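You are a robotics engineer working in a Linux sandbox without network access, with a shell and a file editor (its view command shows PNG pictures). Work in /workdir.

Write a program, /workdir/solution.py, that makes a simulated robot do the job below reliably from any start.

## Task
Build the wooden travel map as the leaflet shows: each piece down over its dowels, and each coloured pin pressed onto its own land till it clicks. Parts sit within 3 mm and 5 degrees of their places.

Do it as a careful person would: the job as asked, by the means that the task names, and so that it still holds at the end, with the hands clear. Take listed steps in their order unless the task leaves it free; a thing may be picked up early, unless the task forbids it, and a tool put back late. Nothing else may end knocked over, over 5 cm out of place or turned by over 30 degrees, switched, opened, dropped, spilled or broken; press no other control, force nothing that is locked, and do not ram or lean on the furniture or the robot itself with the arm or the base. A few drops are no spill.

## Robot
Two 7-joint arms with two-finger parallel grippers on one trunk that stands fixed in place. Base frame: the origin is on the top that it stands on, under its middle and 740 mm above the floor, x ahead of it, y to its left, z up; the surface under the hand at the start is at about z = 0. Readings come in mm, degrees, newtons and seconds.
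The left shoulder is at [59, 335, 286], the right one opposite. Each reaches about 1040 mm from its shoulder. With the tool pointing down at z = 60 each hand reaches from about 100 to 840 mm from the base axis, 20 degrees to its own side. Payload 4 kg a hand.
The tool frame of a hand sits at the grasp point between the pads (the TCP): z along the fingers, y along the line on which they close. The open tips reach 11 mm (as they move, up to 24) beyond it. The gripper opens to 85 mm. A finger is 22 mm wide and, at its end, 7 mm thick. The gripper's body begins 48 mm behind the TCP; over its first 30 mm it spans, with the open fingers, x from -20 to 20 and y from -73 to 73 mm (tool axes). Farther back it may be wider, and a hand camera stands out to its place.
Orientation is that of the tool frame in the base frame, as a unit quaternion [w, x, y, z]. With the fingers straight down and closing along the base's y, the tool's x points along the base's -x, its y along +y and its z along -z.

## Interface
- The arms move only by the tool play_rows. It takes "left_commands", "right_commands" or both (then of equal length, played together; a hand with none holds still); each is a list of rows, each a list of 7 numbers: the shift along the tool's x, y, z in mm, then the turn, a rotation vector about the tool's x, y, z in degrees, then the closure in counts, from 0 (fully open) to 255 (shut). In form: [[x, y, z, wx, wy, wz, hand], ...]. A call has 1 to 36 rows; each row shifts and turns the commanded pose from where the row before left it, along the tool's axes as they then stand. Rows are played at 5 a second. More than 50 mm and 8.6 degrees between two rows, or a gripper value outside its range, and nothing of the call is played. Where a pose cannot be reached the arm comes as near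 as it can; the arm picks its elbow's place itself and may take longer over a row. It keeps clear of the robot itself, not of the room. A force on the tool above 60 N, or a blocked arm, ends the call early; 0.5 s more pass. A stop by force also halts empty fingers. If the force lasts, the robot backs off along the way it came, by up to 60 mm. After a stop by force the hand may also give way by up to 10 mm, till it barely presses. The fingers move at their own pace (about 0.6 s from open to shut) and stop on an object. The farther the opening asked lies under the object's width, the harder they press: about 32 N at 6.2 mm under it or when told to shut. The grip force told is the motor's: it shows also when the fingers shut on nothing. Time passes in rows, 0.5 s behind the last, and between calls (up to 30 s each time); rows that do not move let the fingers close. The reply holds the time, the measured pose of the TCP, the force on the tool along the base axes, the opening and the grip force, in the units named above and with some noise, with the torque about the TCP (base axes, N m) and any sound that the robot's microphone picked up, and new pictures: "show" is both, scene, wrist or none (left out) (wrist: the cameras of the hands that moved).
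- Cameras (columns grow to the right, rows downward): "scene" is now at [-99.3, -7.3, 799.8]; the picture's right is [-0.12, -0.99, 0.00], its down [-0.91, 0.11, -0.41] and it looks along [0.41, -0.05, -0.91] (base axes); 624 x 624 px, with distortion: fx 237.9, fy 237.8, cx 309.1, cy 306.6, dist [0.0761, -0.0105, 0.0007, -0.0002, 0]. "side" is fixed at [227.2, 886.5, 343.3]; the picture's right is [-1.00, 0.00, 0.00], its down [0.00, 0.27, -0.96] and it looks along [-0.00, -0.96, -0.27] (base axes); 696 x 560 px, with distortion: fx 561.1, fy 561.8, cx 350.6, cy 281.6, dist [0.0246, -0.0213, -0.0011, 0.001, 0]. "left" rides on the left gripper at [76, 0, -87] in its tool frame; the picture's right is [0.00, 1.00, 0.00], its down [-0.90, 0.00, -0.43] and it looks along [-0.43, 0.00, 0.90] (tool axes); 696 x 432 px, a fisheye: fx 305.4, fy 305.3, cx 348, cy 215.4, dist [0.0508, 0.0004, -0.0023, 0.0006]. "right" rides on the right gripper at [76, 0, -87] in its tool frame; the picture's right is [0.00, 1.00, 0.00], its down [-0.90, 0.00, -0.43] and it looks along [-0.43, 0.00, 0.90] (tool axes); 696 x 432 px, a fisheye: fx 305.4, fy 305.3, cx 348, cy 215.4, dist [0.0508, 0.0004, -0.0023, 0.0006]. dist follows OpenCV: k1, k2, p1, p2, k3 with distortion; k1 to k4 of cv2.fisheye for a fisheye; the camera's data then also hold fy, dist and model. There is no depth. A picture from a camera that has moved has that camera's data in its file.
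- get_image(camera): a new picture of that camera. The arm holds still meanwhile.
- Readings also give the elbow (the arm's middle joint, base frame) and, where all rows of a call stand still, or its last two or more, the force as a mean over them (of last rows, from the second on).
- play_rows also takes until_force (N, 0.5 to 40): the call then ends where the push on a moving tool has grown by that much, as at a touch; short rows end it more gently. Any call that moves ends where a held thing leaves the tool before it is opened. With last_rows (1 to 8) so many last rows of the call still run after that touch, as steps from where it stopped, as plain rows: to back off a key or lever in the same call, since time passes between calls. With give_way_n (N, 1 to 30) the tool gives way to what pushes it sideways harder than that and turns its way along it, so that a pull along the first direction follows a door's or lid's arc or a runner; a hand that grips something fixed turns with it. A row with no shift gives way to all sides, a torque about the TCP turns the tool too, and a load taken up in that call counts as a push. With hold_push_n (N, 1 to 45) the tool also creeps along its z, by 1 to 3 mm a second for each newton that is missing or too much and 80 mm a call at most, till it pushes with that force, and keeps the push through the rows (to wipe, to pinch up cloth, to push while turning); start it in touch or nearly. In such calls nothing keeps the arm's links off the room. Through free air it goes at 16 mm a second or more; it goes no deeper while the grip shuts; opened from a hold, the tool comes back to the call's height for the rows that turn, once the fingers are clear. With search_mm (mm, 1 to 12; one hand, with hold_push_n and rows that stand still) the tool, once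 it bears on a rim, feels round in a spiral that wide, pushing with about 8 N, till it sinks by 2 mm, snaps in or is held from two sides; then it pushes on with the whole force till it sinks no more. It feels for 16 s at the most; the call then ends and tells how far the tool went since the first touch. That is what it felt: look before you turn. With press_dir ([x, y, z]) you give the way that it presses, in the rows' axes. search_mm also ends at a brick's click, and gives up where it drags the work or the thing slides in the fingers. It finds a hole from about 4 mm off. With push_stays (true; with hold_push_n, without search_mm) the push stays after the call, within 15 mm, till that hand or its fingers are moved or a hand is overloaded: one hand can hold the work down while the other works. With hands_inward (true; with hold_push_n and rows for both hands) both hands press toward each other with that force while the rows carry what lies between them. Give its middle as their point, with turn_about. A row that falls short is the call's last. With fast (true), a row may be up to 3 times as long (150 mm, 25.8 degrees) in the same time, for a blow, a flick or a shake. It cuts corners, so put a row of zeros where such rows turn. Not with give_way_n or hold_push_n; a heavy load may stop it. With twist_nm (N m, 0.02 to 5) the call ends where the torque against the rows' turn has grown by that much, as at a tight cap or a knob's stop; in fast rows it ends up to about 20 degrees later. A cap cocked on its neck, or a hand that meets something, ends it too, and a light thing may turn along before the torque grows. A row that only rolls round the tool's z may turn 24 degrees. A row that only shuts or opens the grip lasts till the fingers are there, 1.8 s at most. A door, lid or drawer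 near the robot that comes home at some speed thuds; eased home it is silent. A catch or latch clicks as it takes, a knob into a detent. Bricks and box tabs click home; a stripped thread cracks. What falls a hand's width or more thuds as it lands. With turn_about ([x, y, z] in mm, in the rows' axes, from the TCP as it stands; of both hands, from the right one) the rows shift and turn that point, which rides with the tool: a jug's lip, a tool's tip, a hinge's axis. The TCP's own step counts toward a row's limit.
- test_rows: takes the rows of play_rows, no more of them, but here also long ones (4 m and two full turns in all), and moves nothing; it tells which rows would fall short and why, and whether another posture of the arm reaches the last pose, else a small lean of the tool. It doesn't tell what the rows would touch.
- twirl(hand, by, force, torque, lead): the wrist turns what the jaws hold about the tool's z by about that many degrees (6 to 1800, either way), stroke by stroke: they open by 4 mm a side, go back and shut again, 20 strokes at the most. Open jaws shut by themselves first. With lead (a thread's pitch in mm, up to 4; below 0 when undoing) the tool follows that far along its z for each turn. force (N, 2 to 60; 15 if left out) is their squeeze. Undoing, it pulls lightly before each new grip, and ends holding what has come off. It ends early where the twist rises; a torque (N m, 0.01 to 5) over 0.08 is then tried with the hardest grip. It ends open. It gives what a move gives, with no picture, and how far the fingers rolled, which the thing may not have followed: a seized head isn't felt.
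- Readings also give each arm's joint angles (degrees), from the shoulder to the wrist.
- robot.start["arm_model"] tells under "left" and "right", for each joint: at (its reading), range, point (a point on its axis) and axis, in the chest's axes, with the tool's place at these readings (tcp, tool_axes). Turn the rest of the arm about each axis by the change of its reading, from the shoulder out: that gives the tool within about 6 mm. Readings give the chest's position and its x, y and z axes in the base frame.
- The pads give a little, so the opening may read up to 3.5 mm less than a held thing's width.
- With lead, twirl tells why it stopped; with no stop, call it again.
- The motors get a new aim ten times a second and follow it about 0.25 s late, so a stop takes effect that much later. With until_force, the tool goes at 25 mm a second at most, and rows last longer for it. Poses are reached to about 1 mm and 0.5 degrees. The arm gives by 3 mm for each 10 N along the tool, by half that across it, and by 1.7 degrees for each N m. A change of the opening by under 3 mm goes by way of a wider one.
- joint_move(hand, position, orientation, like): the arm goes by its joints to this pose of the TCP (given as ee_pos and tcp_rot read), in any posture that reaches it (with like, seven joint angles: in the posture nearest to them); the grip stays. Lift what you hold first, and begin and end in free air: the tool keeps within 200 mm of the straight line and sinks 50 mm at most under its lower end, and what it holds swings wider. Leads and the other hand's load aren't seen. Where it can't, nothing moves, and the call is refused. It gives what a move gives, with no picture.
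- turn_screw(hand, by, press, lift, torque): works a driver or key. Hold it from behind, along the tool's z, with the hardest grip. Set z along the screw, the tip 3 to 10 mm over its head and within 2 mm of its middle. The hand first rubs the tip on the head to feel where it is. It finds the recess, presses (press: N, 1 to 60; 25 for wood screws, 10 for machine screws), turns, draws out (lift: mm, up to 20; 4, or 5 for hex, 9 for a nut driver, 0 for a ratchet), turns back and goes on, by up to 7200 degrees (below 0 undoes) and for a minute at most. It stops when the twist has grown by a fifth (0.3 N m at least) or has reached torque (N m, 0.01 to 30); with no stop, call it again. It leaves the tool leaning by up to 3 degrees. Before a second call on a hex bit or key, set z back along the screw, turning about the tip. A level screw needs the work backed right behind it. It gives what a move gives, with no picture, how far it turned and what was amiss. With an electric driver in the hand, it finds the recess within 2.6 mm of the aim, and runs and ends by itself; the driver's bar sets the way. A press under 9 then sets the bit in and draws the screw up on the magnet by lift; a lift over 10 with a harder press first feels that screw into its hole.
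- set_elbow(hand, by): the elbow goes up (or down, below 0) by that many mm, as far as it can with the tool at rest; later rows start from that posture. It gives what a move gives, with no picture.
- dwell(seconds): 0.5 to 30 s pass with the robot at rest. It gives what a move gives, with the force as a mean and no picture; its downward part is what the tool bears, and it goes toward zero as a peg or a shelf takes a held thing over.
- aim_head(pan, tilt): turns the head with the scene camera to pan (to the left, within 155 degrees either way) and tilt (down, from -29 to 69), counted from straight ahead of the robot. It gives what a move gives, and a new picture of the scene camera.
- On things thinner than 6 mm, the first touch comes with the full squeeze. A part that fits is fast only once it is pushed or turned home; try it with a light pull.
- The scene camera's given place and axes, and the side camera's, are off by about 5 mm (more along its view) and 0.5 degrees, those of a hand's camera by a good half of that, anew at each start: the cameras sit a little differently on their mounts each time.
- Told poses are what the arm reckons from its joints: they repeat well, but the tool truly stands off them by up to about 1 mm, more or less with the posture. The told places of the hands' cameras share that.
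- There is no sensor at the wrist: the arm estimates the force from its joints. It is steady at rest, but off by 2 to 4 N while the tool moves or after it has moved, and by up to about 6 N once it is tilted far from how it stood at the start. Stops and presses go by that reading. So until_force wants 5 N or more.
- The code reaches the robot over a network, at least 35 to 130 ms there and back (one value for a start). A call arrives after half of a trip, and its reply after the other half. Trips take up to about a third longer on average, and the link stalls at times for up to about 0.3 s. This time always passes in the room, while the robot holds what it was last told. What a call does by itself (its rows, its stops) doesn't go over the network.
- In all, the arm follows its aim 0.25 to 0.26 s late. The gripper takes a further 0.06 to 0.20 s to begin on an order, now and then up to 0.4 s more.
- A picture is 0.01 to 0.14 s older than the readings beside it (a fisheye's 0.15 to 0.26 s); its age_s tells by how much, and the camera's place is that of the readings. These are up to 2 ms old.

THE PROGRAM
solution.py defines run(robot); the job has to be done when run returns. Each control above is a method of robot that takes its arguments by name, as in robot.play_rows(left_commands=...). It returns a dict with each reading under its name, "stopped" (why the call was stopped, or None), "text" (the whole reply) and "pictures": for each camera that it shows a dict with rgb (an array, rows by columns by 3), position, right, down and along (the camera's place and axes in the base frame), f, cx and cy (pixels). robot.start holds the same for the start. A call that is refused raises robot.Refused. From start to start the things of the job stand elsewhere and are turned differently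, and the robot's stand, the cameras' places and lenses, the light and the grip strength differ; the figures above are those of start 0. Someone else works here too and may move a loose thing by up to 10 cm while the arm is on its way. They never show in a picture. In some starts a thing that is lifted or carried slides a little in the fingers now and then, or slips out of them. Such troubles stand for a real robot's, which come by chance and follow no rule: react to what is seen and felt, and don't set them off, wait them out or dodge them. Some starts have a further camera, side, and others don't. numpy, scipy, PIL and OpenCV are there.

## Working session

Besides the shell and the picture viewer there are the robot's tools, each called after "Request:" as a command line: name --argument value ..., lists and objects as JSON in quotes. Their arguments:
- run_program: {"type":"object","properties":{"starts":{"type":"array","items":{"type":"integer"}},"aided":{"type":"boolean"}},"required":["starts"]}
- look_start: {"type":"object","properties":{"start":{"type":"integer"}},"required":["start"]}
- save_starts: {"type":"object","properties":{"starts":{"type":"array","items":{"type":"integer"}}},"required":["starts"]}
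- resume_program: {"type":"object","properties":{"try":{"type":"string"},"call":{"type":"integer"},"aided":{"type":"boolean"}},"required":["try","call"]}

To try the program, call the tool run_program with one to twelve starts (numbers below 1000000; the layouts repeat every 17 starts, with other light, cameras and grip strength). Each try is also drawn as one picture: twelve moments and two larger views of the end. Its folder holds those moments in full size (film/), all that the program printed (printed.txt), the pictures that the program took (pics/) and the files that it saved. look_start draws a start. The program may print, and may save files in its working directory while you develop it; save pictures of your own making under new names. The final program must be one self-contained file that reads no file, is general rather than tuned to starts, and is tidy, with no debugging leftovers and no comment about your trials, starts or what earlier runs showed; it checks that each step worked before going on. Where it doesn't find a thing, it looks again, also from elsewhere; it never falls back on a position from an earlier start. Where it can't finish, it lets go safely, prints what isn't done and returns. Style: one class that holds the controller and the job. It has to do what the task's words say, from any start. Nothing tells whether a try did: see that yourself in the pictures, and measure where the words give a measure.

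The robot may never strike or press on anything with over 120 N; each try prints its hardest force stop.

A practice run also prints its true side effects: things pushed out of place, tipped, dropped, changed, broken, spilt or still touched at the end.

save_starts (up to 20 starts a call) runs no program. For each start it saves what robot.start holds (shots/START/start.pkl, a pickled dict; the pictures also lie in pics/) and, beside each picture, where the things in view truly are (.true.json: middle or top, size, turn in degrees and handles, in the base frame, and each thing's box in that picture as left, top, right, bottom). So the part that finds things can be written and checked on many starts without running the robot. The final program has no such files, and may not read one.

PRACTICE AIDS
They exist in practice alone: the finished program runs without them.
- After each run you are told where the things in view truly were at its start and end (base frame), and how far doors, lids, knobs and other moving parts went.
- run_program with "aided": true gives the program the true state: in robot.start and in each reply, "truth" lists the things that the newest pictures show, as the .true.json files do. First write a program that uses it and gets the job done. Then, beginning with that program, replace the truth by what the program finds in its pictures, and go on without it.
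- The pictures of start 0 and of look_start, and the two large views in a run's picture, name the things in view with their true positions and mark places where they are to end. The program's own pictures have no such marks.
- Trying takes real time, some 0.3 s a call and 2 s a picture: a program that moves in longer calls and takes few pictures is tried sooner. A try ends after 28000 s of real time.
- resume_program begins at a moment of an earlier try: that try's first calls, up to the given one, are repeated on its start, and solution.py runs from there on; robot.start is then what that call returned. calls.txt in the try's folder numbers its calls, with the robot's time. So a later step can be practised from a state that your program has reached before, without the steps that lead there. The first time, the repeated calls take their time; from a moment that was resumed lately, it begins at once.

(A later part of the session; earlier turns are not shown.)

Request:
run_program --starts '[25,32,33,43,45,37]'

```text
start 25: the program ran to its end; ended at 871 s after 448 calls; force stops 0; side effects: none; picture: runs/015_start25/film.png
truly, at the start (base frame, mm): map board middle [431.0, 88.0, 12.0], turned -92.0 degrees; north america piece middle [176.0, -211.0, 15.0], turned -65.0 degrees; south america piece middle [156.0, -1.0, 15.0], turned 125.0 degrees; greenland piece middle [417.0, -248.0, 15.0], turned 40.0 degrees; europe piece middle [224.0, 384.0, 15.0], turned 6.0 degrees; africa piece middle [166.0, 489.0, 15.0], turned -117.0 degrees; asia piece middle [372.0, 529.0, 15.0], turned 48.0 degrees; australia piece middle [333.0, -366.0, 15.0], turned 13.0 degrees; compass rose middle [521.0, -216.0, 11.0], turned 20.0 degrees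; red map pin middle [397.0, 362.0, 14.0], turned 104.0 degrees; yellow map pin middle [147.0, 104.0, 14.0], turned 58.0 degrees; white map pin middle [114.0, 174.0, 14.0], turned -111.0 degrees; blue map pin middle [264.0, -97.0, 14.0], turned 170.0 degrees; green map pin middle [193.0, 177.0, 14.0], turned -125.0 degrees; orange map pin middle [314.0, 325.0, 14.0], turned 37.0 degrees; purple map pin middle [276.0, -139.0, 14.0], turned -166.0 degrees
truly, at the end (base frame, mm): map board middle [432.0, 88.0, 12.0], turned -92.0 degrees; north america piece middle [474.0, 213.0, 30.0], turned -92.0 degrees; south america piece middle [376.0, 155.0, 30.0], turned -92.0 degrees; greenland piece middle [517.0, 134.0, 30.0], turned -93.0 degrees; europe piece middle [489.0, 60.0, 30.0], turned -91.0 degrees; africa piece middle [408.0, 68.0, 30.0], turned -91.0 degrees; asia piece middle [467.0, -27.0, 30.0], turned -92.0 degrees; australia piece middle [368.0, -64.0, 30.0], turned -90.0 degrees; compass rose middle [383.0, 235.0, 26.0], turned -92.0 degrees; red map pin middle [472.0, 203.0, 50.0], turned 103.0 degrees; yellow map pin middle [390.0, 150.0, 50.0], turned 179.0 degrees; white map pin middle [517.0, 132.0, 50.0], turned -111.0 degrees; blue map pin middle [489.0, 53.0, 50.0], turned 174.0 degrees; green map pin middle [421.0, 61.0, 50.0], turned -125.0 degrees; orange map pin middle [472.0, -26.0, 50.0], turned 45.0 degrees; purple map pin middle [368.0, -65.0, 50.0], turned 125.0 degrees
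The map is built.

start 32: the program ran to its end; ended at 872 s after 456 calls; force stops 0; side effects: none; picture: runs/015_start32/film.png
truly, at the start (base frame, mm): map board middle [424.0, -101.0, 12.0], turned -91.0 degrees; north america piece middle [260.0, -456.0, 15.0], turned -59.0 degrees; south america piece middle [427.0, -417.0, 15.0], turned -77.0 degrees; greenland piece middle [374.0, -512.0, 15.0], turned 102.0 degrees; europe piece middle [144.0, -110.0, 15.0], turned 124.0 degrees; africa piece middle [307.0, 245.0, 15.0], turned 9.0 degrees; asia piece middle [545.0, 201.0, 15.0], turned -81.0 degrees; australia piece middle [591.0, -560.0, 15.0], turned 40.0 degrees; compass rose middle [556.0, -465.0, 11.0], turned -37.0 degrees; red map pin middle [165.0, 128.0, 14.0], turned 79.0 degrees; yellow map pin middle [176.0, -261.0, 14.0], turned -16.0 degrees; white map pin middle [415.0, 134.0, 14.0], turned -64.0 degrees; blue map pin middle [162.0, -4.0, 14.0], turned -169.0 degrees; green map pin middle [210.0, 218.0, 14.0], turned 100.0 degrees; orange map pin middle [172.0, 77.0, 14.0], turned 21.0 degrees; purple map pin middle [245.0, -315.0, 14.0], turned 89.0 degrees
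truly, at the end (base frame, mm): map board middle [424.0, -101.0, 12.0], turned -91.0 degrees; north america piece middle [464.0, 25.0, 30.0], turned -91.0 degrees; south america piece middle [369.0, -36.0, 30.0], turned -90.0 degrees; greenland piece middle [509.0, -56.0, 30.0], turned -89.0 degrees; europe piece middle [480.0, -129.0, 30.0], turned -91.0 degrees; africa piece middle [399.0, -122.0, 30.0], turned -91.0 degrees; asia piece middle [460.0, -214.0, 30.0], turned -91.0 degrees; australia piece middle [361.0, -254.0, 30.0], turned -90.0 degrees; compass rose middle [374.0, 46.0, 26.0], turned -91.0 degrees; red map pin middle [463.0, 14.0, 50.0], turned 77.0 degrees; yellow map pin middle [384.0, -39.0, 50.0], turned -17.0 degrees; white map pin middle [509.0, -58.0, 50.0], turned -68.0 degrees; blue map pin middle [480.0, -136.0, 50.0], turned -177.0 degrees; green map pin middle [412.0, -129.0, 50.0], turned 99.0 degrees; orange map pin middle [465.0, -214.0, 50.0], turned 19.0 degrees; purple map pin middle [361.0, -254.0, 50.0], turned 89.0 degrees
The map is built.

start 33: the program ran to its end; ended at 921 s after 513 calls; force stops 0; side effects: none; picture: runs/015_start33/film.png
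truly, at the start (base frame, mm): map board middle [425.0, 0.0, 12.0], turned -90.0 degrees; north america piece middle [200.0, -247.0, 15.0], turned -123.0 degrees; south america piece middle [670.0, -320.0, 15.0], turned 50.0 degrees; greenland piece middle [366.0, -349.0, 15.0], turned -160.0 degrees; europe piece middle [139.0, 217.0, 15.0], turned 72.0 degrees; africa piece middle [382.0, 494.0, 15.0], turned -63.0 degrees; asia piece middle [519.0, 293.0, 15.0], turned 9.0 degrees; australia piece middle [539.0, -344.0, 15.0], turned -32.0 degrees; compass rose middle [539.0, -252.0, 11.0], turned -85.0 degrees; red map pin middle [258.0, 172.0, 20.0], turned 175.0 degrees; yellow map pin middle [154.0, 40.0, 14.0], turned 3.0 degrees; white map pin middle [216.0, 74.0, 20.0], turned 27.0 degrees; blue map pin middle [153.0, -5.0, 14.0], turned -169.0 degrees; green map pin middle [219.0, 271.0, 14.0], turned 136.0 degrees; orange map pin middle [570.0, -34.0, 14.0], turned 85.0 degrees; purple map pin middle [108.0, 35.0, 14.0], turned -71.0 degrees
truly, at the end (base frame, mm): map board middle [425.0, 0.0, 12.0], turned -90.0 degrees; north america piece middle [463.0, 125.0, 30.0], turned -90.0 degrees; south america piece middle [369.0, 65.0, 30.0], turned -91.0 degrees; greenland piece middle [508.0, 47.0, 30.0], turned -90.0 degrees; europe piece middle [482.0, -27.0, 30.0], turned -90.0 degrees; africa piece middle [402.0, -21.0, 30.0], turned -90.0 degrees; asia piece middle [465.0, -113.0, 30.0], turned -90.0 degrees; australia piece middle [366.0, -154.0, 30.0], turned -90.0 degrees; compass rose middle [373.0, 146.0, 26.0], turned -90.0 degrees; red map pin middle [462.0, 113.0, 50.0], turned 176.0 degrees; yellow map pin middle [383.0, 61.0,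 50.0], turned 3.0 degrees; white map pin middle [508.0, 45.0, 50.0], turned -31.0 degrees; blue map pin middle [483.0, -34.0, 50.0], turned -167.0 degrees; green map pin middle [415.0, -27.0, 50.0], turned -30.0 degrees; orange map pin middle [471.0, -112.0, 50.0], turned 87.0 degrees; purple map pin middle [366.0, -155.0, 50.0], turned -116.0 degrees
The map is built.

start 43: the program ran to its end; ended at 1245 s after 607 calls; force stops 0; side effects: none; picture: runs/015_start43/film.png
truly, at the start (base frame, mm): map board middle [417.0, -123.0, 12.0], turned -89.0 degrees; north america piece middle [159.0, -448.0, 15.0], turned -72.0 degrees; south america piece middle [471.0, -382.0, 15.0], turned -90.0 degrees; greenland piece middle [312.0, -487.0, 15.0], turned 82.0 degrees; europe piece middle [486.0, 240.0, 15.0], turned 75.0 degrees; africa piece middle [366.0, 197.0, 15.0], turned -170.0 degrees; asia piece middle [625.0, 276.0, 15.0], turned -16.0 degrees; australia piece middle [476.0, -483.0, 15.0], turned 117.0 degrees; compass rose middle [565.0, -425.0, 11.0], turned 180.0 degrees; red map pin middle [155.0, -308.0, 14.0], turned -134.0 degrees; yellow map pin middle [166.0, -4.0, 14.0], turned 107.0 degrees; white map pin middle [203.0, -285.0, 14.0], turned 157.0 degrees; blue map pin middle [570.0, -177.0, 14.0], turned -87.0 degrees; green map pin middle [196.0, 228.0, 14.0], turned 64.0 degrees; orange map pin middle [569.0, -28.0, 14.0], turned 46.0 degrees; purple map pin middle [245.0, 21.0, 20.0], turned -65.0 degrees
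truly, at the end (base frame, mm): map board middle [417.0, -123.0, 12.0], turned -89.0 degrees; north america piece middle [454.0, 3.0, 30.0], turned -89.0 degrees; south america piece middle [360.0, -60.0, 30.0], turned -89.0 degrees; greenland piece middle [501.0, -74.0, 30.0], turned -89.0 degrees; europe piece middle [476.0, -149.0, 30.0], turned -89.0 degrees; africa piece middle [393.0, -144.0, 30.0], turned -90.0 degrees; asia piece middle [459.0, -237.0, 30.0], turned -89.0 degrees; australia piece middle [359.0, -280.0, 30.0], turned -89.0 degrees; compass rose middle [363.0, 22.0, 26.0], turned -89.0 degrees; red map pin middle [453.0, -8.0, 50.0], turned 175.0 degrees; yellow map pin middle [373.0, -63.0, 50.0], turned 106.0 degrees; white map pin middle [501.0, -77.0, 50.0], turned -53.0 degrees; blue map pin middle [477.0, -156.0, 50.0], turned -85.0 degrees; green map pin middle [407.0, -150.0, 50.0], turned 65.0 degrees; orange map pin middle [464.0, -235.0, 50.0], turned 20.0 degrees; purple map pin middle [359.0, -280.0, 50.0], turned -12.0 degrees
The map is built.

start 45: the program ran to its end; ended at 1368 s after 677 calls; force stops 0; side effects: none; picture: runs/015_start45/film.png
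truly, at the start (base frame, mm): map board middle [451.0, 131.0, 12.0], turned 87.0 degrees; north america piece middle [112.0, -178.0, 15.0], turned 26.0 degrees; south america piece middle [404.0, -173.0, 15.0], turned 102.0 degrees; greenland piece middle [561.0, -312.0, 15.0], turned 59.0 degrees; europe piece middle [132.0, 46.0, 15.0], turned 65.0 degrees; africa piece middle [281.0, 559.0, 15.0], turned 152.0 degrees; asia piece middle [513.0, 441.0, 15.0], turned 175.0 degrees; australia piece middle [341.0, -399.0, 15.0], turned -163.0 degrees; compass rose middle [627.0, -220.0, 11.0], turned -86.0 degrees; red map pin middle [305.0, 461.0, 14.0], turned -61.0 degrees; yellow map pin middle [231.0, 81.0, 14.0], turned -160.0 degrees; white map pin middle [205.0, 228.0, 14.0], turned 128.0 degrees; blue map pin middle [288.0, 72.0, 20.0], turned 69.0 degrees; green map pin middle [267.0, -33.0, 20.0], turned -54.0 degrees; orange map pin middle [278.0, 387.0, 14.0], turned -57.0 degrees; purple map pin middle [445.0, -106.0, 14.0], turned 122.0 degrees
truly, at the end (base frame, mm): map board middle [451.0, 131.0, 12.0], turned 87.0 degrees; north america piece middle [406.0, 7.0, 30.0], turned 87.0 degrees; south america piece middle [504.0, 63.0, 30.0], turned 87.0 degrees; greenland piece middle [393.0, 109.0, 30.0], turned 151.0 degrees; europe piece middle [396.0, 161.0, 30.0], turned 87.0 degrees; africa piece middle [477.0, 151.0, 30.0], turned 87.0 degrees; asia piece middle [417.0, 246.0, 30.0], turned 87.0 degrees; australia piece middle [518.0, 282.0, 30.0], turned 87.0 degrees; compass rose middle [495.0, -16.0, 26.0], turned 87.0 degrees; red map pin middle [408.0, 19.0, 50.0], turned -64.0 degrees; yellow map pin middle [490.0, 67.0, 50.0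], turned -70.0 degrees; white map pin middle [391.0, 110.0, 50.0], turned -168.0 degrees; blue map pin middle [395.0, 168.0, 50.0], turned -2.0 degrees; green map pin middle [464.0, 158.0, 50.0], turned -132.0 degrees; orange map pin middle [413.0, 245.0, 50.0], turned -112.0 degrees; purple map pin middle [518.0, 282.0, 50.0], turned 119.0 degrees
Not done: Greenland, white

start 37: the program ran to its end; ended at 1439 s after 694 calls; force stops 0; side effects: none; picture: runs/015_start37/film.png
truly, at the start (base frame, mm): map board middle [419.0, -26.0, 12.0], turned -89.0 degrees; north america piece middle [207.0, -363.0, 15.0], turned 2.0 degrees; south america piece middle [438.0, -326.0, 15.0], turned -132.0 degrees; greenland piece middle [303.0, -520.0, 15.0], turned 20.0 degrees; europe piece middle [144.0, 26.0, 15.0], turned -54.0 degrees; africa piece middle [213.0, 348.0, 15.0], turned 88.0 degrees; asia piece middle [535.0, 310.0, 15.0], turned 72.0 degrees; australia piece middle [501.0, -516.0, 15.0], turned -172.0 degrees; compass rose middle [599.0, -420.0, 11.0], turned 89.0 degrees; red map pin middle [133.0, -120.0, 14.0], turned 125.0 degrees; yellow map pin middle [307.0, -347.0, 14.0], turned -83.0 degrees; white map pin middle [263.0, -5.0, 20.0], turned 9.0 degrees; blue map pin middle [153.0, 103.0, 14.0], turned 170.0 degrees; green map pin middle [294.0, 207.0, 14.0], turned 50.0 degrees; orange map pin middle [168.0, -47.0, 14.0], turned 44.0 degrees; purple map pin middle [318.0, -300.0, 14.0], turned -32.0 degrees
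truly, at the end (base frame, mm): map board middle [419.0, -36.0, 12.0], turned -88.0 degrees; north america piece middle [452.0, 91.0, 30.0], turned -88.0 degrees; south america piece middle [359.0, 26.0, 30.0], turned -88.0 degrees; greenland piece middle [501.0, 14.0, 30.0], turned -88.0 degrees; europe piece middle [477.0, -60.0, 30.0], turned -88.0 degrees; africa piece middle [396.0, -57.0, 30.0], turned -88.0 degrees; asia piece middle [462.0, -148.0, 30.0], turned -88.0 degrees; australia piece middle [364.0, -193.0, 30.0], turned -88.0 degrees; compass rose middle [360.0, 106.0, 26.0], turned -88.0 degrees; red map pin middle [451.0, 80.0, 50.0], turned 122.0 degrees; yellow map pin middle [373.0, 23.0, 50.0], turned -74.0 degrees; white map pin middle [501.0, 12.0, 50.0], turned 4.0 degrees; blue map pin middle [478.0, -67.0, 50.0], turned -175.0 degrees; green map pin middle [410.0, -63.0, 50.0], turned 48.0 degrees; orange map pin middle [468.0, -148.0, 52.0], turned 76.0 degrees; purple map pin middle [364.0, -193.0, 50.0], turned 22.0 degrees
The map is built.
```

```bash
cd /workdir; ls runs | tail -7 | tr '\n' ' '; echo; echo "-- 37"; grep -vE "  try|align" runs/015_start37/log.txt | grep -n "plan orange" | head -1 | cut -d: -f1 > tmp/n; grep -vE "  try|align|locate" runs/015_start37/log.txt | awk '/plan orange/{p=1} p' | cut -c1-140 | head -48
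```

```text
014_start31 015_start25 015_start32 015_start33 015_start37 015_start43 015_start45 
-- 37
  917 plan orange left 0.01 True 33.98 [168.9  -45.97  35.12  49.33   0.     0.  ] [ 464.45 -145.72   69.72   51.35    0.01    0.  ]
  928 follow orange 0.99 [-1.87 -0.32 -0.04  0.    0.   -0.  ] 0.88
  933 grip orange 18.8 [ 0.32  0.74  0.31 -0.36 -0.04  0.37]
  936 DROP orange [269.6  -80.27 105.84]
  939 LOST orange None [269.8 -80.4 105.4]
  939 RESULT orange False 939.3
  953 plan orange left 4.4 True 33.99 [ 156.38 -117.15   26.41  184.44  -42.94    0.  ] [ 449.14 -148.79   68.31  191.35   39.99    0.  ]
  961 follow orange 0.91 [-0.31 -0.89  0.04 -0.79  0.49 -0.  ] 0.94
  967 grip orange 18.8 [ 0.8  -0.17  0.11 -0.07  0.05  0.02]
  973 follow orange 0.89 [-0.77  0.13  0.11 -0.03 -1.02 -0.  ] 0.88
  973 follow Asia 0.87 [ 0.12  1.67  0.32 -0.09  0.03  0.7 ] 0.63
  973 seat orange [-0.    0.    0.32] [  2.71  -0.1  -35.31  -0.11   0.55   0.  ]
  978 lower 4.73 True False [ 1.3 -0.7  2. ] [ 0.9 -0.6]
  982 follow orange 0.56 [-2.38  0.07 -0.14  0.14  0.17  0.  ] 0.83
  982 follow orange 0.58 [ 2.53 -6.78  0.57  0.53  0.02 -0.  ] 0.93
  982 RESULT orange False 981.5
 1030 lower 1.18 False False [ 0.4 -4.6 12.1] [ 2.3 -3.5]
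 1030 PRESS orange False 2.08
 1032 RESULT orange False 1031.6
 1063 lower 2.38 False False [-0.8 -2.6 13.7] [ 1.9 -2.6]
 1064 PRESS orange False 2.68
 1065 RESULT orange False 1064.7
 1113 lower 0.48 False False [ 0.3 -1.6 11.5] [ 1.5 -2.5]
 1114 PRESS orange False 1.28
 1115 RESULT orange True 1115.0
 1115 plan purple right 0.23 True 33.98 [ 320.22 -300.13   32.66 -160.45  -10.      0.  ] [ 364.94 -190.77   70.09 -158.77   -9.88    0.12]
 1124 follow purple 0.97 [ 0.08 -0.58  0.01 -0.   -0.    0.  ] 0.9
 1132 grip purple 18.8 [ 0.27  0.55 -0.41  0.16 -0.08  0.08]
 1134 SHIFT purple
 1136 follow purple 0.94 [ 0.   -0.83 -0.14 -0.66  1.57  0.  ] 0.94
 1136 follow Australia 0.0 [ 0.  0.  0.  0.  0. -0.] 0.0
 1136 follow Australia 0.0 [ 0.  0.  0. -0. -0. -0.] 0.0
 1146 lower 0.05 True False [-0.8 -1.1  0.7] [0.4 0.1]
 1161 BOARD [419.55 -35.89  15.12] 14
 1161 RESULT purple False 1160.8
 1190 plan purple left 0.23 True 33.98 [ 317.85 -299.64   32.02  189.93   10.      0.  ] [ 364.24 -193.04   69.76  192.15    9.99    0.  ]
 1199 follow purple 0.93 [-0.76 -0.46  0.03 -0.    0.    0.  ] 0.97
 1204 grip purple 18.8 [ 0.46 -0.23 -0.07 -0.14 -0.16 -0.14]
 1207 DROP purple [ 333.68 -249.21  105.64]
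 1210 LOST purple None [ 334.5 -249.2  105.8]
 1210 RESULT purple False 1209.8
 1229 plan purple right 7.73 True 33.99 [ 331.99 -216.17   51.54  -85.71  -33.01    0.  ] [ 379.51 -207.01   63.79  -47.86   49.85    0.12]
 1233 follow purple 0.95 [ 6.73 -1.85  0.86  0.36 -0.93  0.  ] 0.98
 1236 TOUCH purple stopped in row 5 (right hand): the force on the tool changed by as much as was asked; the commanded pose now lies on the 
 1239 RESULT purple False 1239.1
 1263 plan purple right 9.73 True 33.99 [ 332.63 -216.7    51.41  -86.67  -33.04    0.  ] [ 378.74 -206.16   62.82  -47.86   49.85    0.12]
 1267 follow purple 0.73 [ 5.53 -1.45  1.   -0.42  3.55  0.01] 0.94
 1267 follow purple 0.98 [ 8.07 -1.6   0.62 -1.28 -2.52 -0.  ] 0.97
```

```bash
cd /workdir && echo "-- 45"; grep -E "DROP|SHIFT|RESULT.*False|LOST|SEARCH|TOUCH|NOT ARR|PRESS|REFUSED|BOARD|DOUBT|plan (white|Greenland)" runs/015_start45/log.txt | cut -c1-125 | head -50
```

```text
-- 45
  146 plan Greenland right 0.14 True 34.0 [ 562.38 -310.42   35.26  -90.59    0.      0.  ] [364.84  90.85  49.97 -63.19   0.
  161 DROP Greenland [ 519.99 -221.63   95.04]
  164 LOST Greenland None [ 519.5 -221.5   95.1]
  167 RESULT Greenland False 167.4
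  182 plan Greenland right 0.08 True 34.0 [ 514.21 -222.46   33.94 -239.95    0.      0.  ] [ 364.84   90.85   49.97 -223.19 
  367 DROP compass rose [539.37 -81.23  94.26]
  370 LOST compass rose None [539.1 -81.4  95.2]
  374 RESULT compass rose False 374.0
  438 plan white right 0.0 True 33.99 [ 206.01  228.49   34.07 -152.69    0.      0.  ] [ 364.89   91.25   69.67 -153.21    0
  513 DROP yellow [325.55  75.84 105.99]
  516 LOST yellow None [326.3  76.1 106.1]
  516 RESULT yellow False 516.4
  612 RESULT green False 612.2
  652 DROP green [446.17 145.29  96.8 ]
  654 LOST green None [445.8 146.4  97.5]
  658 RESULT green False 657.8
  725 RESULT green False 725.0
  793 DROP blue [348.86 121.77 106.96]
  796 LOST blue None [349.7 121.1 106.1]
  796 RESULT blue False 795.6
  906 DROP orange [351.62 317.06 106.21]
  910 LOST orange None [351.5 316.3 105.9]
  910 RESULT orange False 909.6
  989 SHIFT purple
 1016 DOUBT white
 1038 DOUBT yellow
 1070 BOARD [451.73 130.47  15.54] 13
 1070 RESULT purple False 1070.1
 1111 plan white right 0.01 True 33.99 [ 375.06  109.54   69.74 -134.92    0.      0.  ] [ 363.33   91.58   69.67 -133.31    
 1128 DROP white [371.29 104.82 106.5 ]
 1132 LOST white None [370.7 104.6 106.1]
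 1132 RESULT white False 1131.5
 1163 plan white left 0.01 True 33.98 [390.04 109.93  72.36 199.69   0.     0.  ] [364.    90.12  70.04 196.74   0.07   0.06]
 1208 DOUBT Greenland
 1226 DOUBT red
 1246 BOARD [451.58 129.81  15.54] 13
 1246 RESULT white False 1246.1
 1255 BOARD [450.66 131.26  15.54] 13
 1255 plan white left 0.02 True 33.99 [390.27 107.9   68.87 220.01   0.     0.  ] [364.49  91.16  70.04 216.65   0.04   0.08]
 1300 DOUBT Greenland
 1323 BOARD [451.76 129.86  15.54] 13
 1323 RESULT white False 1322.6
 1332 BOARD [450.92 131.47  15.54] 13
 1345 DOUBT Greenland
 1362 BOARD [450.85 131.5   15.54] 13
```

```bash
cd /workdir; ls; wc -l src/*; cat build.sh; cat src/a_head.py
```

```text
build.sh
dev
pics
runs
shots
solution.py
src
src_v3
start0
tmp
  394 src/a_head.py
  319 src/b_motion.py
  179 src/c_parts.py
  423 src/d_job.py
   33 src/lands.txt
   23 src/t_dev.py
   42 src/t_drop.py
   14 src/t_push.py
   41 src/t_stress.py
   23 src/t_survey.py
 1491 total
#!/bin/bash
# usage: build.sh out parts...
cd /workdir; out=$1; shift
python3 - "$out" "$@" <<'P'
import sys
s=''.join(open('src/'+p+'.py').read() for p in sys.argv[2:]).replace('#LANDS\n',open('src/lands.txt').read())
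open(sys.argv[1],'w').write(s); compile(s,sys.argv[1],'exec')
P
"""Builds the wooden travel map: eight pieces down over their dowels, then seven pins onto their lands.

Lengths are in mm, angles in degrees. A pose is a 4 x 4 matrix in the base frame.
"""
from types import SimpleNamespace

import cv2
import numpy as np
from scipy import ndimage
from scipy.optimize import least_squares
from scipy.spatial.transform import Rotation

# The kit. The board's frame lies in the middle of its face, x to the east and y to the north.
# Each land lists its knob, its two holes and then its outline, clockwise.
#LANDS
# The pins in the leaflet's order, each with its land.
PINS = {"white": "Greenland", "red": "North America", "yellow": "South America", "green": "Africa",
        "blue": "Europe", "orange": "Asia", "purple": "Australia"}
BOARD_HALF, BOARD_TOP, DOWEL = np.array([200.0, 120.0]), 15.0, 8.0
PRINT_SCALE, PRINT_SHIFT = np.array([0.9858, 0.9829]), np.array([0.17, 0.08])
PIECE_TOP, GRIP_HEIGHT, KNOB_TOP, STUD_TOP, HOLE_RADIUS, KNOB_RADIUS = 9.0, 16.5, 21.0, 29.0, 3.1, 6.0
PIN_TOP, HEAD_HEIGHT, HEAD_RADIUS, FOOT_RADIUS, PIN_LYING = 28.0, 21.0, 9.5, 7.0, 83.0
# A pin's profile: radius, height, and the angle by which its surface faces up.
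PIN_PROFILE = np.array([(6.7, 0, -90), (7, 0.3, 0), (7, 10, 0), (7.3, 13, -14), (8.1, 15.3, -21), (9, 17.5, -15),
                        (9.5, 21, 0), (9, 24, 23), (7.2, 26.4, 53), (4, 27.7, 78), (0, 28, 90)])
LEAFLET_WIDTH, LEAFLET_LENGTH, LEAFLET_LEAN = 425.0, 300.0, 30.0
# Colours as (log red/green, log blue/green) under white light; with each, the share of it that still counts.
HUES = {"red": (1.08, -0.06, 0.5), "yellow": (0.13, -1.19, 0.5), "green": (-0.75, -0.54, 0.5),
        "blue": (-0.47, 0.66, 0.5), "orange": (0.58, -0.82, 0.62), "purple": (0.61, 0.93, 0.5),
        "knob": (0.28, -1.1, 0.45)}
BOARD_HUE = np.array([-0.295, 0.12])
# By how many pixels a part looks wider than it is, in the image that shows it.
EDGE_BIAS = {**dict.fromkeys(LANDS, 0.25), **dict.fromkeys(PINS, -0.55), "white": 0.45, "light": 0.25}

# The robot.
SIDE, OTHER = {"left": 1, "right": -1}, {"left": "right", "right": "left"}
SHOULDER, UPPER_ARM, FOREARM, WRIST, SWIVEL = np.array([59.0, 335.0, 286.0]), 421.0, 314.5, 309.5, 15.0
FINGERS_DOWN = np.diag([-1.0, 1.0, -1.0])
FINGER_TIP, MAX_ROWS, LENS_ANGLE = 23.6, 36, 1.115
OPEN, WIDE, HOVER, MARGIN, MAX_TILT, UPRIGHT = 34.0, 85.0, 75.0, 10.0, 56.0, 0.995
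YAWS, PITCHES = np.arange(0, 360, 10), np.arange(-60, 61, 10)
LOOKOUTS = np.array([(200, 40), (130, 170), (250, 320), (370, 120), (520, 50), (540, 330), (500, 540), (220, 520)])
WORKSPACE = 745
TABLE_X, TABLE_Y = np.arange(0, 741, 5), np.arange(-700, 701, 5)
TABLE = np.stack(np.meshgrid(TABLE_X, TABLE_Y, 0, indexing="ij"), -1).reshape(-1, 3)


def unit(v):
    return v / np.linalg.norm(v, axis=-1, keepdims=True)


def frame(position=(0, 0, 0), yaw=0, pitch=0, roll=0):
    """The pose, or array of poses, with this position and these Euler angles."""
    position = np.asarray(position, float)
    angles = np.stack(np.broadcast_arrays(yaw, pitch, roll, position[..., 0])[:3], -1)
    pose = np.zeros(angles.shape[:-1] + (4, 4))
    matrices = Rotation.from_euler("ZYX", angles.reshape(-1, 3), degrees=True).as_matrix()
    pose[..., :3, :3] = matrices.reshape(angles.shape[:-1] + (3, 3))
    pose[..., :3, 3], pose[..., 3, 3] = position, 1
    return pose


def tool(point, yaw=0, pitch=0, roll=0, back=0):
    """A tool pose whose fingers point at a point from `back` before it. Pitch raises the camera."""
    pose = frame(point, yaw, pitch, roll)
    pose[..., :3, :3] = pose[..., :3, :3] @ FINGERS_DOWN
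    pose[..., :3, 3] -= pose[..., :3, 2] * np.asarray(back)[..., None]
    return pose


def step_pose(step):
    """The pose that a shift and a rotation vector stand for."""
    pose = frame(step[:3])
    pose[:3, :3] = Rotation.from_rotvec(step[3:6], degrees=True).as_matrix()
    return pose


def step_between(a, b):
    """The shift and rotation vector from pose a to pose b, in a's axes."""
    change = np.linalg.inv(a) @ b
    return np.r_[change[:3, 3], Rotation.from_matrix(change[:3, :3]).as_rotvec(degrees=True)]


def carried(pose, points):
    """Points of a frame, or of many frames, in the frame's parent."""
    return np.asarray(points) @ np.swapaxes(pose[..., :3, :3], -1, -2) + pose[..., None, :3, 3]


def at_height(points, z):
    return np.c_[points, np.full(len(points), z)]


def grid(*axes):
    return np.stack(np.meshgrid(*axes, indexing="ij"), -1).reshape(-1, len(axes))


def wrapped(angle):
    return (angle + 180) % 360 - 180


def angle_about(a, b, axis):
    return np.degrees(np.arctan2((np.cross(a, b) * axis).sum(-1), (a * b).sum(-1)))


def border(corners, spacing, trim=1.5):
    """Points along a clockwise polygon, short of its corners, and their outward normals."""
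    points, normals = [], []
    for a, b in zip(corners, np.roll(corners, -1, 0)):
        length = np.linalg.norm(b - a)
        along = np.linspace(trim, length - trim, max(2, round(length / spacing)))
        points.append(a + along[:, None] * (b - a) / length)
        normals.append(np.tile([a[1] - b[1], b[0] - a[0]], (len(along), 1)) / length)
    return np.vstack(points), np.vstack(normals)


def piece_rim(name, spacing, eye=(0, 0, 1e3)):
    """Points and normals round a piece as it shows from an eye, or from many. Its frame lies under the knob."""
    points, normals = (at_height(part, 0) for part in border(np.subtract(LANDS[name][3:], LANDS[name][0]), spacing))
    turned_away = ((np.asarray(eye)[..., None, :] - points) * normals).sum(-1, keepdims=True) < 0
    return points + turned_away * (0, 0, PIECE_TOP), normals


def hole_rims(name):
    ring = frame(yaw=np.arange(0, 360, 24))[:, :2, 0]
    points = np.vstack([np.subtract(hole, LANDS[name][0]) + HOLE_RADIUS * ring for hole in LANDS[name][1:3]])
    return at_height(points, PIECE_TOP), at_height(np.vstack([-ring, -ring]), 0)


def behind_ball(eye, points, centre, radius):
    """Which points a ball hides."""
    toward, to_ball = unit(eye - points), centre - points
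    return (np.linalg.norm(np.cross(to_ball, toward), axis=1) < radius) & ((to_ball * toward).sum(1) > radius / 2)


def pin_surface():
    """Points and normals all over a pin. Its frame lies under its foot."""
    lengths = np.r_[0, np.cumsum(np.linalg.norm(np.diff(PIN_PROFILE, axis=0) / (1.2, 1.2, 6), axis=1))]
    rings = np.array([np.interp(np.arange(lengths[-1]), lengths, column) for column in PIN_PROFILE.T])
    radius, z, slope = np.repeat(rings, 60, axis=1)
    outward = np.tile(frame(yaw=np.arange(0, 360, 6))[:, :2, 0], (rings.shape[1], 1))
    slope = np.radians(slope)
    return np.c_[outward * radius[:, None], z], np.c_[outward * np.cos(slope)[:, None], np.sin(slope)]


PIN_POINTS, PIN_NORMALS = pin_surface()


def through_pin(eye, points):
    """Which of the sight lines through these points meet a pin."""
    along = points[:, None] + np.arange(-28, 29)[:, None] * unit(eye - points)[:, None]
    radius = np.interp(along[..., 2], PIN_PROFILE[:, 1], PIN_PROFILE[:, 0], left=0)
    return (np.linalg.norm(along[..., :2], axis=-1) < radius).any(1)


def settled(name, pose):
    """A part's pose, level if it nearly is. A pin's is turned about its own axis till its y axis is level."""
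    (x, y, z), yaw = pose[:3, 2], np.arctan2(pose[1, 0], pose[0, 0])
    if z > UPRIGHT:
        return backed(frame(middle(pose), np.degrees(yaw)), GRIP_HEIGHT)
    return frame(pose[:3, 3], *np.degrees([np.arctan2(y, x), np.arccos(z)])) if name in PINS else pose


def middle(pose):
    """Where a pin's middle is, or a piece's knob."""
    return carried(pose, [(0, 0, GRIP_HEIGHT)])[..., 0, :]


def extent(name):
    """How far a part reaches from the origin of its frame."""
    return PIN_TOP if name in PINS else np.linalg.norm(piece_rim(name, 10)[0][:, :2], axis=1).max()


def lifted(pose, height):
    return frame((0, 0, height)) @ pose


def backed(pose, distance):
    return pose @ frame((0, 0, -distance))


def posture(hand, pose):
    """The joint angles for a tool pose, the wrist's distance from the shoulder, and the upper arm's rise."""
    mirror, up = np.array([1, -SIDE[hand], 1]), np.array([0, 0, 1.0])
    x, z = pose[..., :3, 0] * mirror, pose[..., :3, 2] * mirror
    wrist = pose[..., :3, 3] * mirror - WRIST * z - SHOULDER * (1, -1, 1)
    reach = np.linalg.norm(wrist, axis=-1, keepdims=True)
    outward = unit(np.cross(wrist, up))
    foot = np.clip((reach ** 2 + UPPER_ARM ** 2 - FOREARM ** 2) / (2 * reach), 0, UPPER_ARM - 1)
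    lean = np.cross(outward, wrist / reach) * np.cos(np.radians(SWIVEL)) + outward * np.sin(np.radians(SWIVEL))
    elbow = wrist / reach * foot + lean * np.sqrt(UPPER_ARM ** 2 - foot ** 2)
    upper, fore = unit(elbow), unit(wrist - elbow)
    hinges = unit(np.cross(up, upper)), unit(np.cross(upper, fore)), unit(np.cross(fore, z))
    joints = [np.degrees(np.arctan2(upper[..., 1], upper[..., 0])), angle_about(up, upper, hinges[0]),
              -angle_about(hinges[0], hinges[1], upper), angle_about(upper, fore, hinges[1]),
              -angle_about(hinges[1], hinges[2], fore), angle_about(fore, z, hinges[2]),
              -angle_about(np.cross(hinges[2], z), -x, z)]
    rise = np.degrees(np.arcsin(wrist[..., 2:] / reach) + np.arccos(foot / UPPER_ARM))
    return np.stack(joints, -1), reach[..., 0], rise[..., 0]


def strain(hand, pose):
    """A cost that is 0 for easy postures, 1 at the arm's limits and steep beyond them."""
    joints, reach, rise = posture(hand, pose)
    bend, roll = joints[..., 5], joints[..., 6]
    margins = np.stack([(reach - 252) / 40, (726 - reach) / 40, (bend - 16) / 15, (112 - bend) / 15,
                        (152 - roll) / 40, (roll + 160) / 40, (140 - abs(joints[..., 4])) / 30, (84 - rise) / 8])
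    return (np.clip(1 - margins, 0, 1) ** 2 + 20 * np.clip(-margins, 0, None)).sum(0)


def hand_shape(opening):
    """Balls (x, y, z, radius) in the tool frame that cover the hand, at one opening or at each of many."""
    finger = [(x, 3.5, z, 3.6) for x in (-8, 0, 8) for z in (FINGER_TIP - 3.2, 10)]
    finger += [(0, 7.5, 8, 7), (-5, 8, -4, 8), (5, 8, -4, 8), (0, 10, -20, 19)]
    half = np.array(finger + [(0, 32, -42, 22), (0, 36, -66, 24), (62, 26, -150, 27)])
    half = half + np.multiply.outer(opening, np.outer([1 / 2] * len(finger) + [1 / 4, 1 / 6, 0], (0, 1, 0, 0)))
    body = [(0, 0, -72, 30), (-28, 0, -100, 36), (5, 0, -112, 44), (56, 0, -108, 16), (85, 0, -99, 22)]
    body += [(0, 0, z, 50) for z in (-160, -210, -260, -310)]
    return np.concatenate([half, half * (1, -1, 1, 1), np.broadcast_to(body, (*np.shape(opening), len(body), 4))], -2)


def tilt(pose):
    """By how much a tool leans from straight down."""
    return np.degrees(np.arccos(np.clip(-pose[..., 2, 2], -1, 1)))


def knob_grasps():
    """Ways to take a piece: tool poses in its frame, the widths gripped, the openings before, and the costs."""
    grasps = tool((0, 0, GRIP_HEIGHT), *grid(YAWS, PITCHES).T)
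    slant = grasps[:, 2, 0]
    depth = (GRIP_HEIGHT - PIECE_TOP - 2.3 - (11 - 7 * abs(slant)) * abs(slant)) / -grasps[:, 2, 2]
    grasps = grasps @ frame(np.c_[7 * slant, 0 * depth, depth - FINGER_TIP])
    same = np.ones(len(grasps))
    return grasps, 2 * KNOB_RADIUS * same, OPEN * same, np.clip(4 - depth, 0, None) ** 2 / 8 + 100 * (depth < 0.5)


def pin_grasps(pose, ground):
    """The same for a pin, which may lie anyhow and hard by something: ground is a map of the heights round it."""
    grasps = tool((0, 0, HEAD_HEIGHT), *grid(YAWS, np.arange(-180, 180, 10)).T)
    if pose[2, 2] < UPRIGHT:
        head = carried(pose, [(0, 0, HEAD_HEIGHT)])[0]
        grasps = np.concatenate([grasps, np.linalg.inv(pose) @ tool(head, *grid(YAWS, (-20, 0, 20)).T)])
    grasps = grasps[(tilt(pose @ grasps) < MAX_TILT) & (abs((pose @ grasps)[:, 2, 1]) < 0.4)]
    which, aside, slack = grid(np.arange(len(grasps)), (0, -6, 6), (OPEN - 2 * HEAD_RADIUS, 6)).T
    grasps = grasps[which.astype(int)]
    skew, spread = grasps[:, 2, 1], (PIN_POINTS - (0, 0, HEAD_HEIGHT)) @ grasps[:, :3, 1].T
    width = np.ptp(spread, axis=0)
    shift = np.clip(7 * (pose @ grasps)[:, 2, 0] + aside, -7, 7), spread.min(0) + width / 2, 0 * width
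    grasps = grasps @ frame(np.transpose(shift))
    # The fingers go as deep as their corners, open or shut, stay clear of the ground.
    corners = np.array([(x, y, 0, share) for x in (-11, -4, 4, 11) for y, share in ((0, 0), (0, 1), (7.5, 1))]
                       + [(-6, 14, -9, 1), (6, 14, -9, 1)])
    corners = corners[:, :3] + (width[:, None] + slack[:, None] * corners[:, 3])[..., None] * (0, 0.5, 0)
    corners = carried(pose @ grasps, np.concatenate([corners, corners * (1, -1, 1)], 1))
    depths = np.arange(-8, 11.1, 0.5)
    corners = corners + depths[:, None, None, None] * (pose @ grasps)[:, None, :3, 2]
    cells = tuple(np.moveaxis(np.rint(corners[..., :2] + WORKSPACE).astype(int).clip(0, len(ground) - 1), -1, 0))
    ground = np.maximum(ground, np.float32(carried(pose, PIN_POINTS)[:, 2].min()))
    clear = [(corners[..., 2] > cv2.dilate(ground, np.ones((size, size)))[cells] + 1.4).all(-1) for size in (3, 7)]
    depth, safe_depth = depths[np.maximum(np.cumprod(clear, axis=1).sum(1) - 1, 0)]
    cost = np.clip(5 + 2 * abs(skew) - depth, 0, None) ** 2 / 4 + 100 * (depth < 1) + (depth - safe_depth) / 4
    cost += abs(aside) / 15 + 0.7 * (slack < 10) + abs(skew) * (1 + 6 * np.sqrt(np.clip(1 - skew ** 2, 0, 1)))
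    return grasps @ frame(np.outer(depth - FINGER_TIP, (0, 0, 1))), width, width + slack, cost


def rod(a, b, radius):
    """An obstacle (pose, half sizes, rounding) round the line from a to b."""
    along = np.subtract(b, a)
    yaw, pitch = np.arctan2(along[1], along[0]), np.arctan2(np.hypot(*along[:2]), along[2])
    return frame(np.add(a, b) / 2, *np.degrees([yaw, pitch])), (0, 0, np.linalg.norm(along) / 2), radius


def clearance(poses, balls, obstacles, bounds=WORKSPACE):
    """The smallest gap between the balls, carried by each pose, and the obstacles or the bounds."""
    points = carried(poses, balls[..., :3])
    gap = (bounds - abs(points[..., :2])).min(-1)
    low, high = points.reshape(-1, 3).min(0), points.reshape(-1, 3).max(0)
    for pose, half, radius in obstacles:
        if np.linalg.norm(pose[:3, 3] - pose[:3, 3].clip(low, high)) > np.linalg.norm(half) + radius + 80:
            continue
        outside = abs((points - pose[:3, 3]) @ pose[:3, :3]) - half
        distance = np.linalg.norm(np.maximum(outside, 0), axis=-1) + np.minimum(outside.max(-1), 0)
        gap = np.minimum(gap, distance - radius)
    return (gap - balls[..., 3]).min(-1)


def project(view, points):
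    """The pixels of points; those that the lens does not take in land far outside the picture."""
    x, y, z = np.moveaxis((points - view.pose[:3, 3]) @ view.pose[:3, :3], -1, 0)
    k, off = view.dist, np.hypot(x, y) + 1e-9
    angle = np.arctan2(off, z)
    if view.fisheye:
        gain = angle * np.polyval([k[3], k[2], k[1], k[0], 1], angle ** 2) / off
    else:
        gain = np.polyval([k[4], k[1], k[0], 1], np.tan(angle) ** 2) * np.tan(angle) / off
    pixels = np.stack([x * gain, y * gain], -1) * view.focal + view.centre
    return np.where((angle < LENS_ANGLE)[..., None], pixels, -1e3)


def rays(view, pixels):
    """The directions in which a hand's camera sees these pixels."""
    flat = cv2.fisheye.undistortPoints(((pixels - view.centre) / view.focal)[None], np.eye(3), np.array(view.dist))[0]
    return unit(at_height(flat, 1)) @ view.pose[:3, :3].T


def sample(image, pixels):
    """The values of a one-channel image at these pixels, 0 outside it."""
    return ndimage.map_coordinates(image, [pixels[..., 1], pixels[..., 0]], order=1)


def blur(image, sigma):
    return cv2.GaussianBlur(image, (0, 0), sigma)


def match(view, image, plane, reach, points, weights, yaws, cell):
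    """The pose in a plane, near its origin, at which weighted points gather the most of an image."""
    size = int(np.linalg.norm(points, axis=1).max() / cell) + 2
    free = int(reach / cell)
    ticks = np.arange(-size - free, size + free + 1) * cell
    flat = sample(image, project(view, carried(plane, at_height(grid(ticks, ticks), 0))))
    flat = blur(flat.reshape(len(ticks), -1).astype(np.float32), 0.7)
    best = (-np.inf, plane)
    for yaw in yaws:
        template = np.zeros((2 * size + 1,) * 2, np.float32)
        np.add.at(template, tuple(np.rint(points @ frame(yaw=yaw)[:2, :2].T / cell + size).astype(int).T), weights)
        _, score, _, (j, i) = cv2.minMaxLoc(cv2.matchTemplate(flat, template, cv2.TM_CCORR))
        if score > best[0]:
            best = (score, plane @ frame(((i - free) * cell, (j - free) * cell, 0), yaw))
    return best


def behind_fingers(view, points):
    """Which points the hand's own fingers hide from its camera."""
    local = carried(np.linalg.inv(view.tool), np.vstack([points, view.pose[:3, 3]]))
    eye, rays = local[-1], local[:-1] - local[-1]
    hidden = np.zeros(len(points), bool)
    for face in (12, 0, -12):
        share = (face - eye[0]) / np.minimum(rays[:, 0], -1e-6)
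        aside, z = abs(eye[1] + share * rays[:, 1]) - view.opening / 2, eye[2] + share * rays[:, 2]
        finger = (z < FINGER_TIP + 1.5) & (aside > -1.5) & (aside < 17)
        hidden |= (share < 1) & (finger | (z < -5) & (aside > -3) & (aside < 45) | (z < -45))
    return hidden


def in_sight(view, points):
    pixels = project(view, points)
    inside = ((pixels > 5) & (pixels < np.array(view.rgb.shape[1::-1]) - 6)).all(-1)
    ahead = unit(points - view.pose[:3, 3]) @ view.pose[:3, 2] > np.cos(LENS_ANGLE - 0.025)
    return inside & ahead & ~behind_fingers(view, points)


def find_edges(view, image, points, normals, reach, ridge=False):
    """Follows each point's normal to the steepest fall of an image (or its crest).

    Gives the pixels found, the normals in the picture and how strong each find is.
    """
    pixels = project(view, points)
    along = unit(project(view, points + 0.1 * np.cross(normals, unit(points - view.pose[:3, 3]))) - pixels + 1e-12)
    across = along[:, ::-1] * (-1, 1)
    offsets = np.arange(-reach - 1, reach + 1.01, 0.25)
    lines = pixels[:, None] + across[:, None] * offsets[:, None]
    profile = sum(sample(image, lines + shift * along[:, None]) for shift in (-0.7, 0, 0.7)) / 3
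    strength = ndimage.gaussian_filter1d(profile, 1.5 if ridge else 2.5, order=0 if ridge else 1, mode="nearest")
    strength = strength if ridge else -4 * strength
    top, each = strength[:, 3:-3].argmax(1) + 3, np.arange(len(points))
    before, peak, after = (strength[each, top + i] for i in (-1, 0, 1))
    offset = offsets[top] + 0.25 * np.clip((before - after) / (2 * (before - 2 * peak + after) - 1e-12), -1, 1)
    return pixels + across * offset[:, None], across, peak * (peak >= np.maximum(before, after))


def fit(measure, views, pose, slack, reaches, expected=None):
    """Moves a pose till a model's edges lie on those in the views.

    measure(view, pose, reach) gives the model's points, their pixels, the normals in the picture, and which
    of them were found. slack is how far the pose may well lie from the expected one, along and about its
    axes; blur may swell the model a little. Gives the pose and, for each view, how many points agree and how many should.
    """
    expected, swell = pose if expected is None else expected, 0.0
    probes = [step_pose(step) for step in 0.01 * np.eye(6)]
    hold = 1 / np.square([*slack, 0.15])
    for reach in reaches:
        marks = [measure(view, pose, reach) for view in views]

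        def misses(trial):
            return [((project(view, carried(trial, points)) - pixels) * across).sum(1)[found] + swell
                    for view, (points, pixels, across, found) in zip(views, marks)]

        for _ in range(4):
            miss = np.concatenate(misses(pose))
            slope = np.stack([(np.concatenate(misses(pose @ probe)) - miss) / 0.01 for probe in probes] + [0 * miss + 1], 1)
            weight = 1 / (1 + (miss / (0.3 * reach)) ** 2)
            pull = slope.T @ (weight * miss) + hold * np.r_[step_between(expected, pose), swell]
            step = -np.linalg.solve(slope.T @ (weight[:, None] * slope) + np.diag(hold), pull)
            pose, swell = pose @ step_pose(step), swell + step[6]
    return pose, np.array([[(abs(miss) < 0.6 * reach).sum(), len(mark[0])] for miss, mark in zip(misses(pose), marks)])
```

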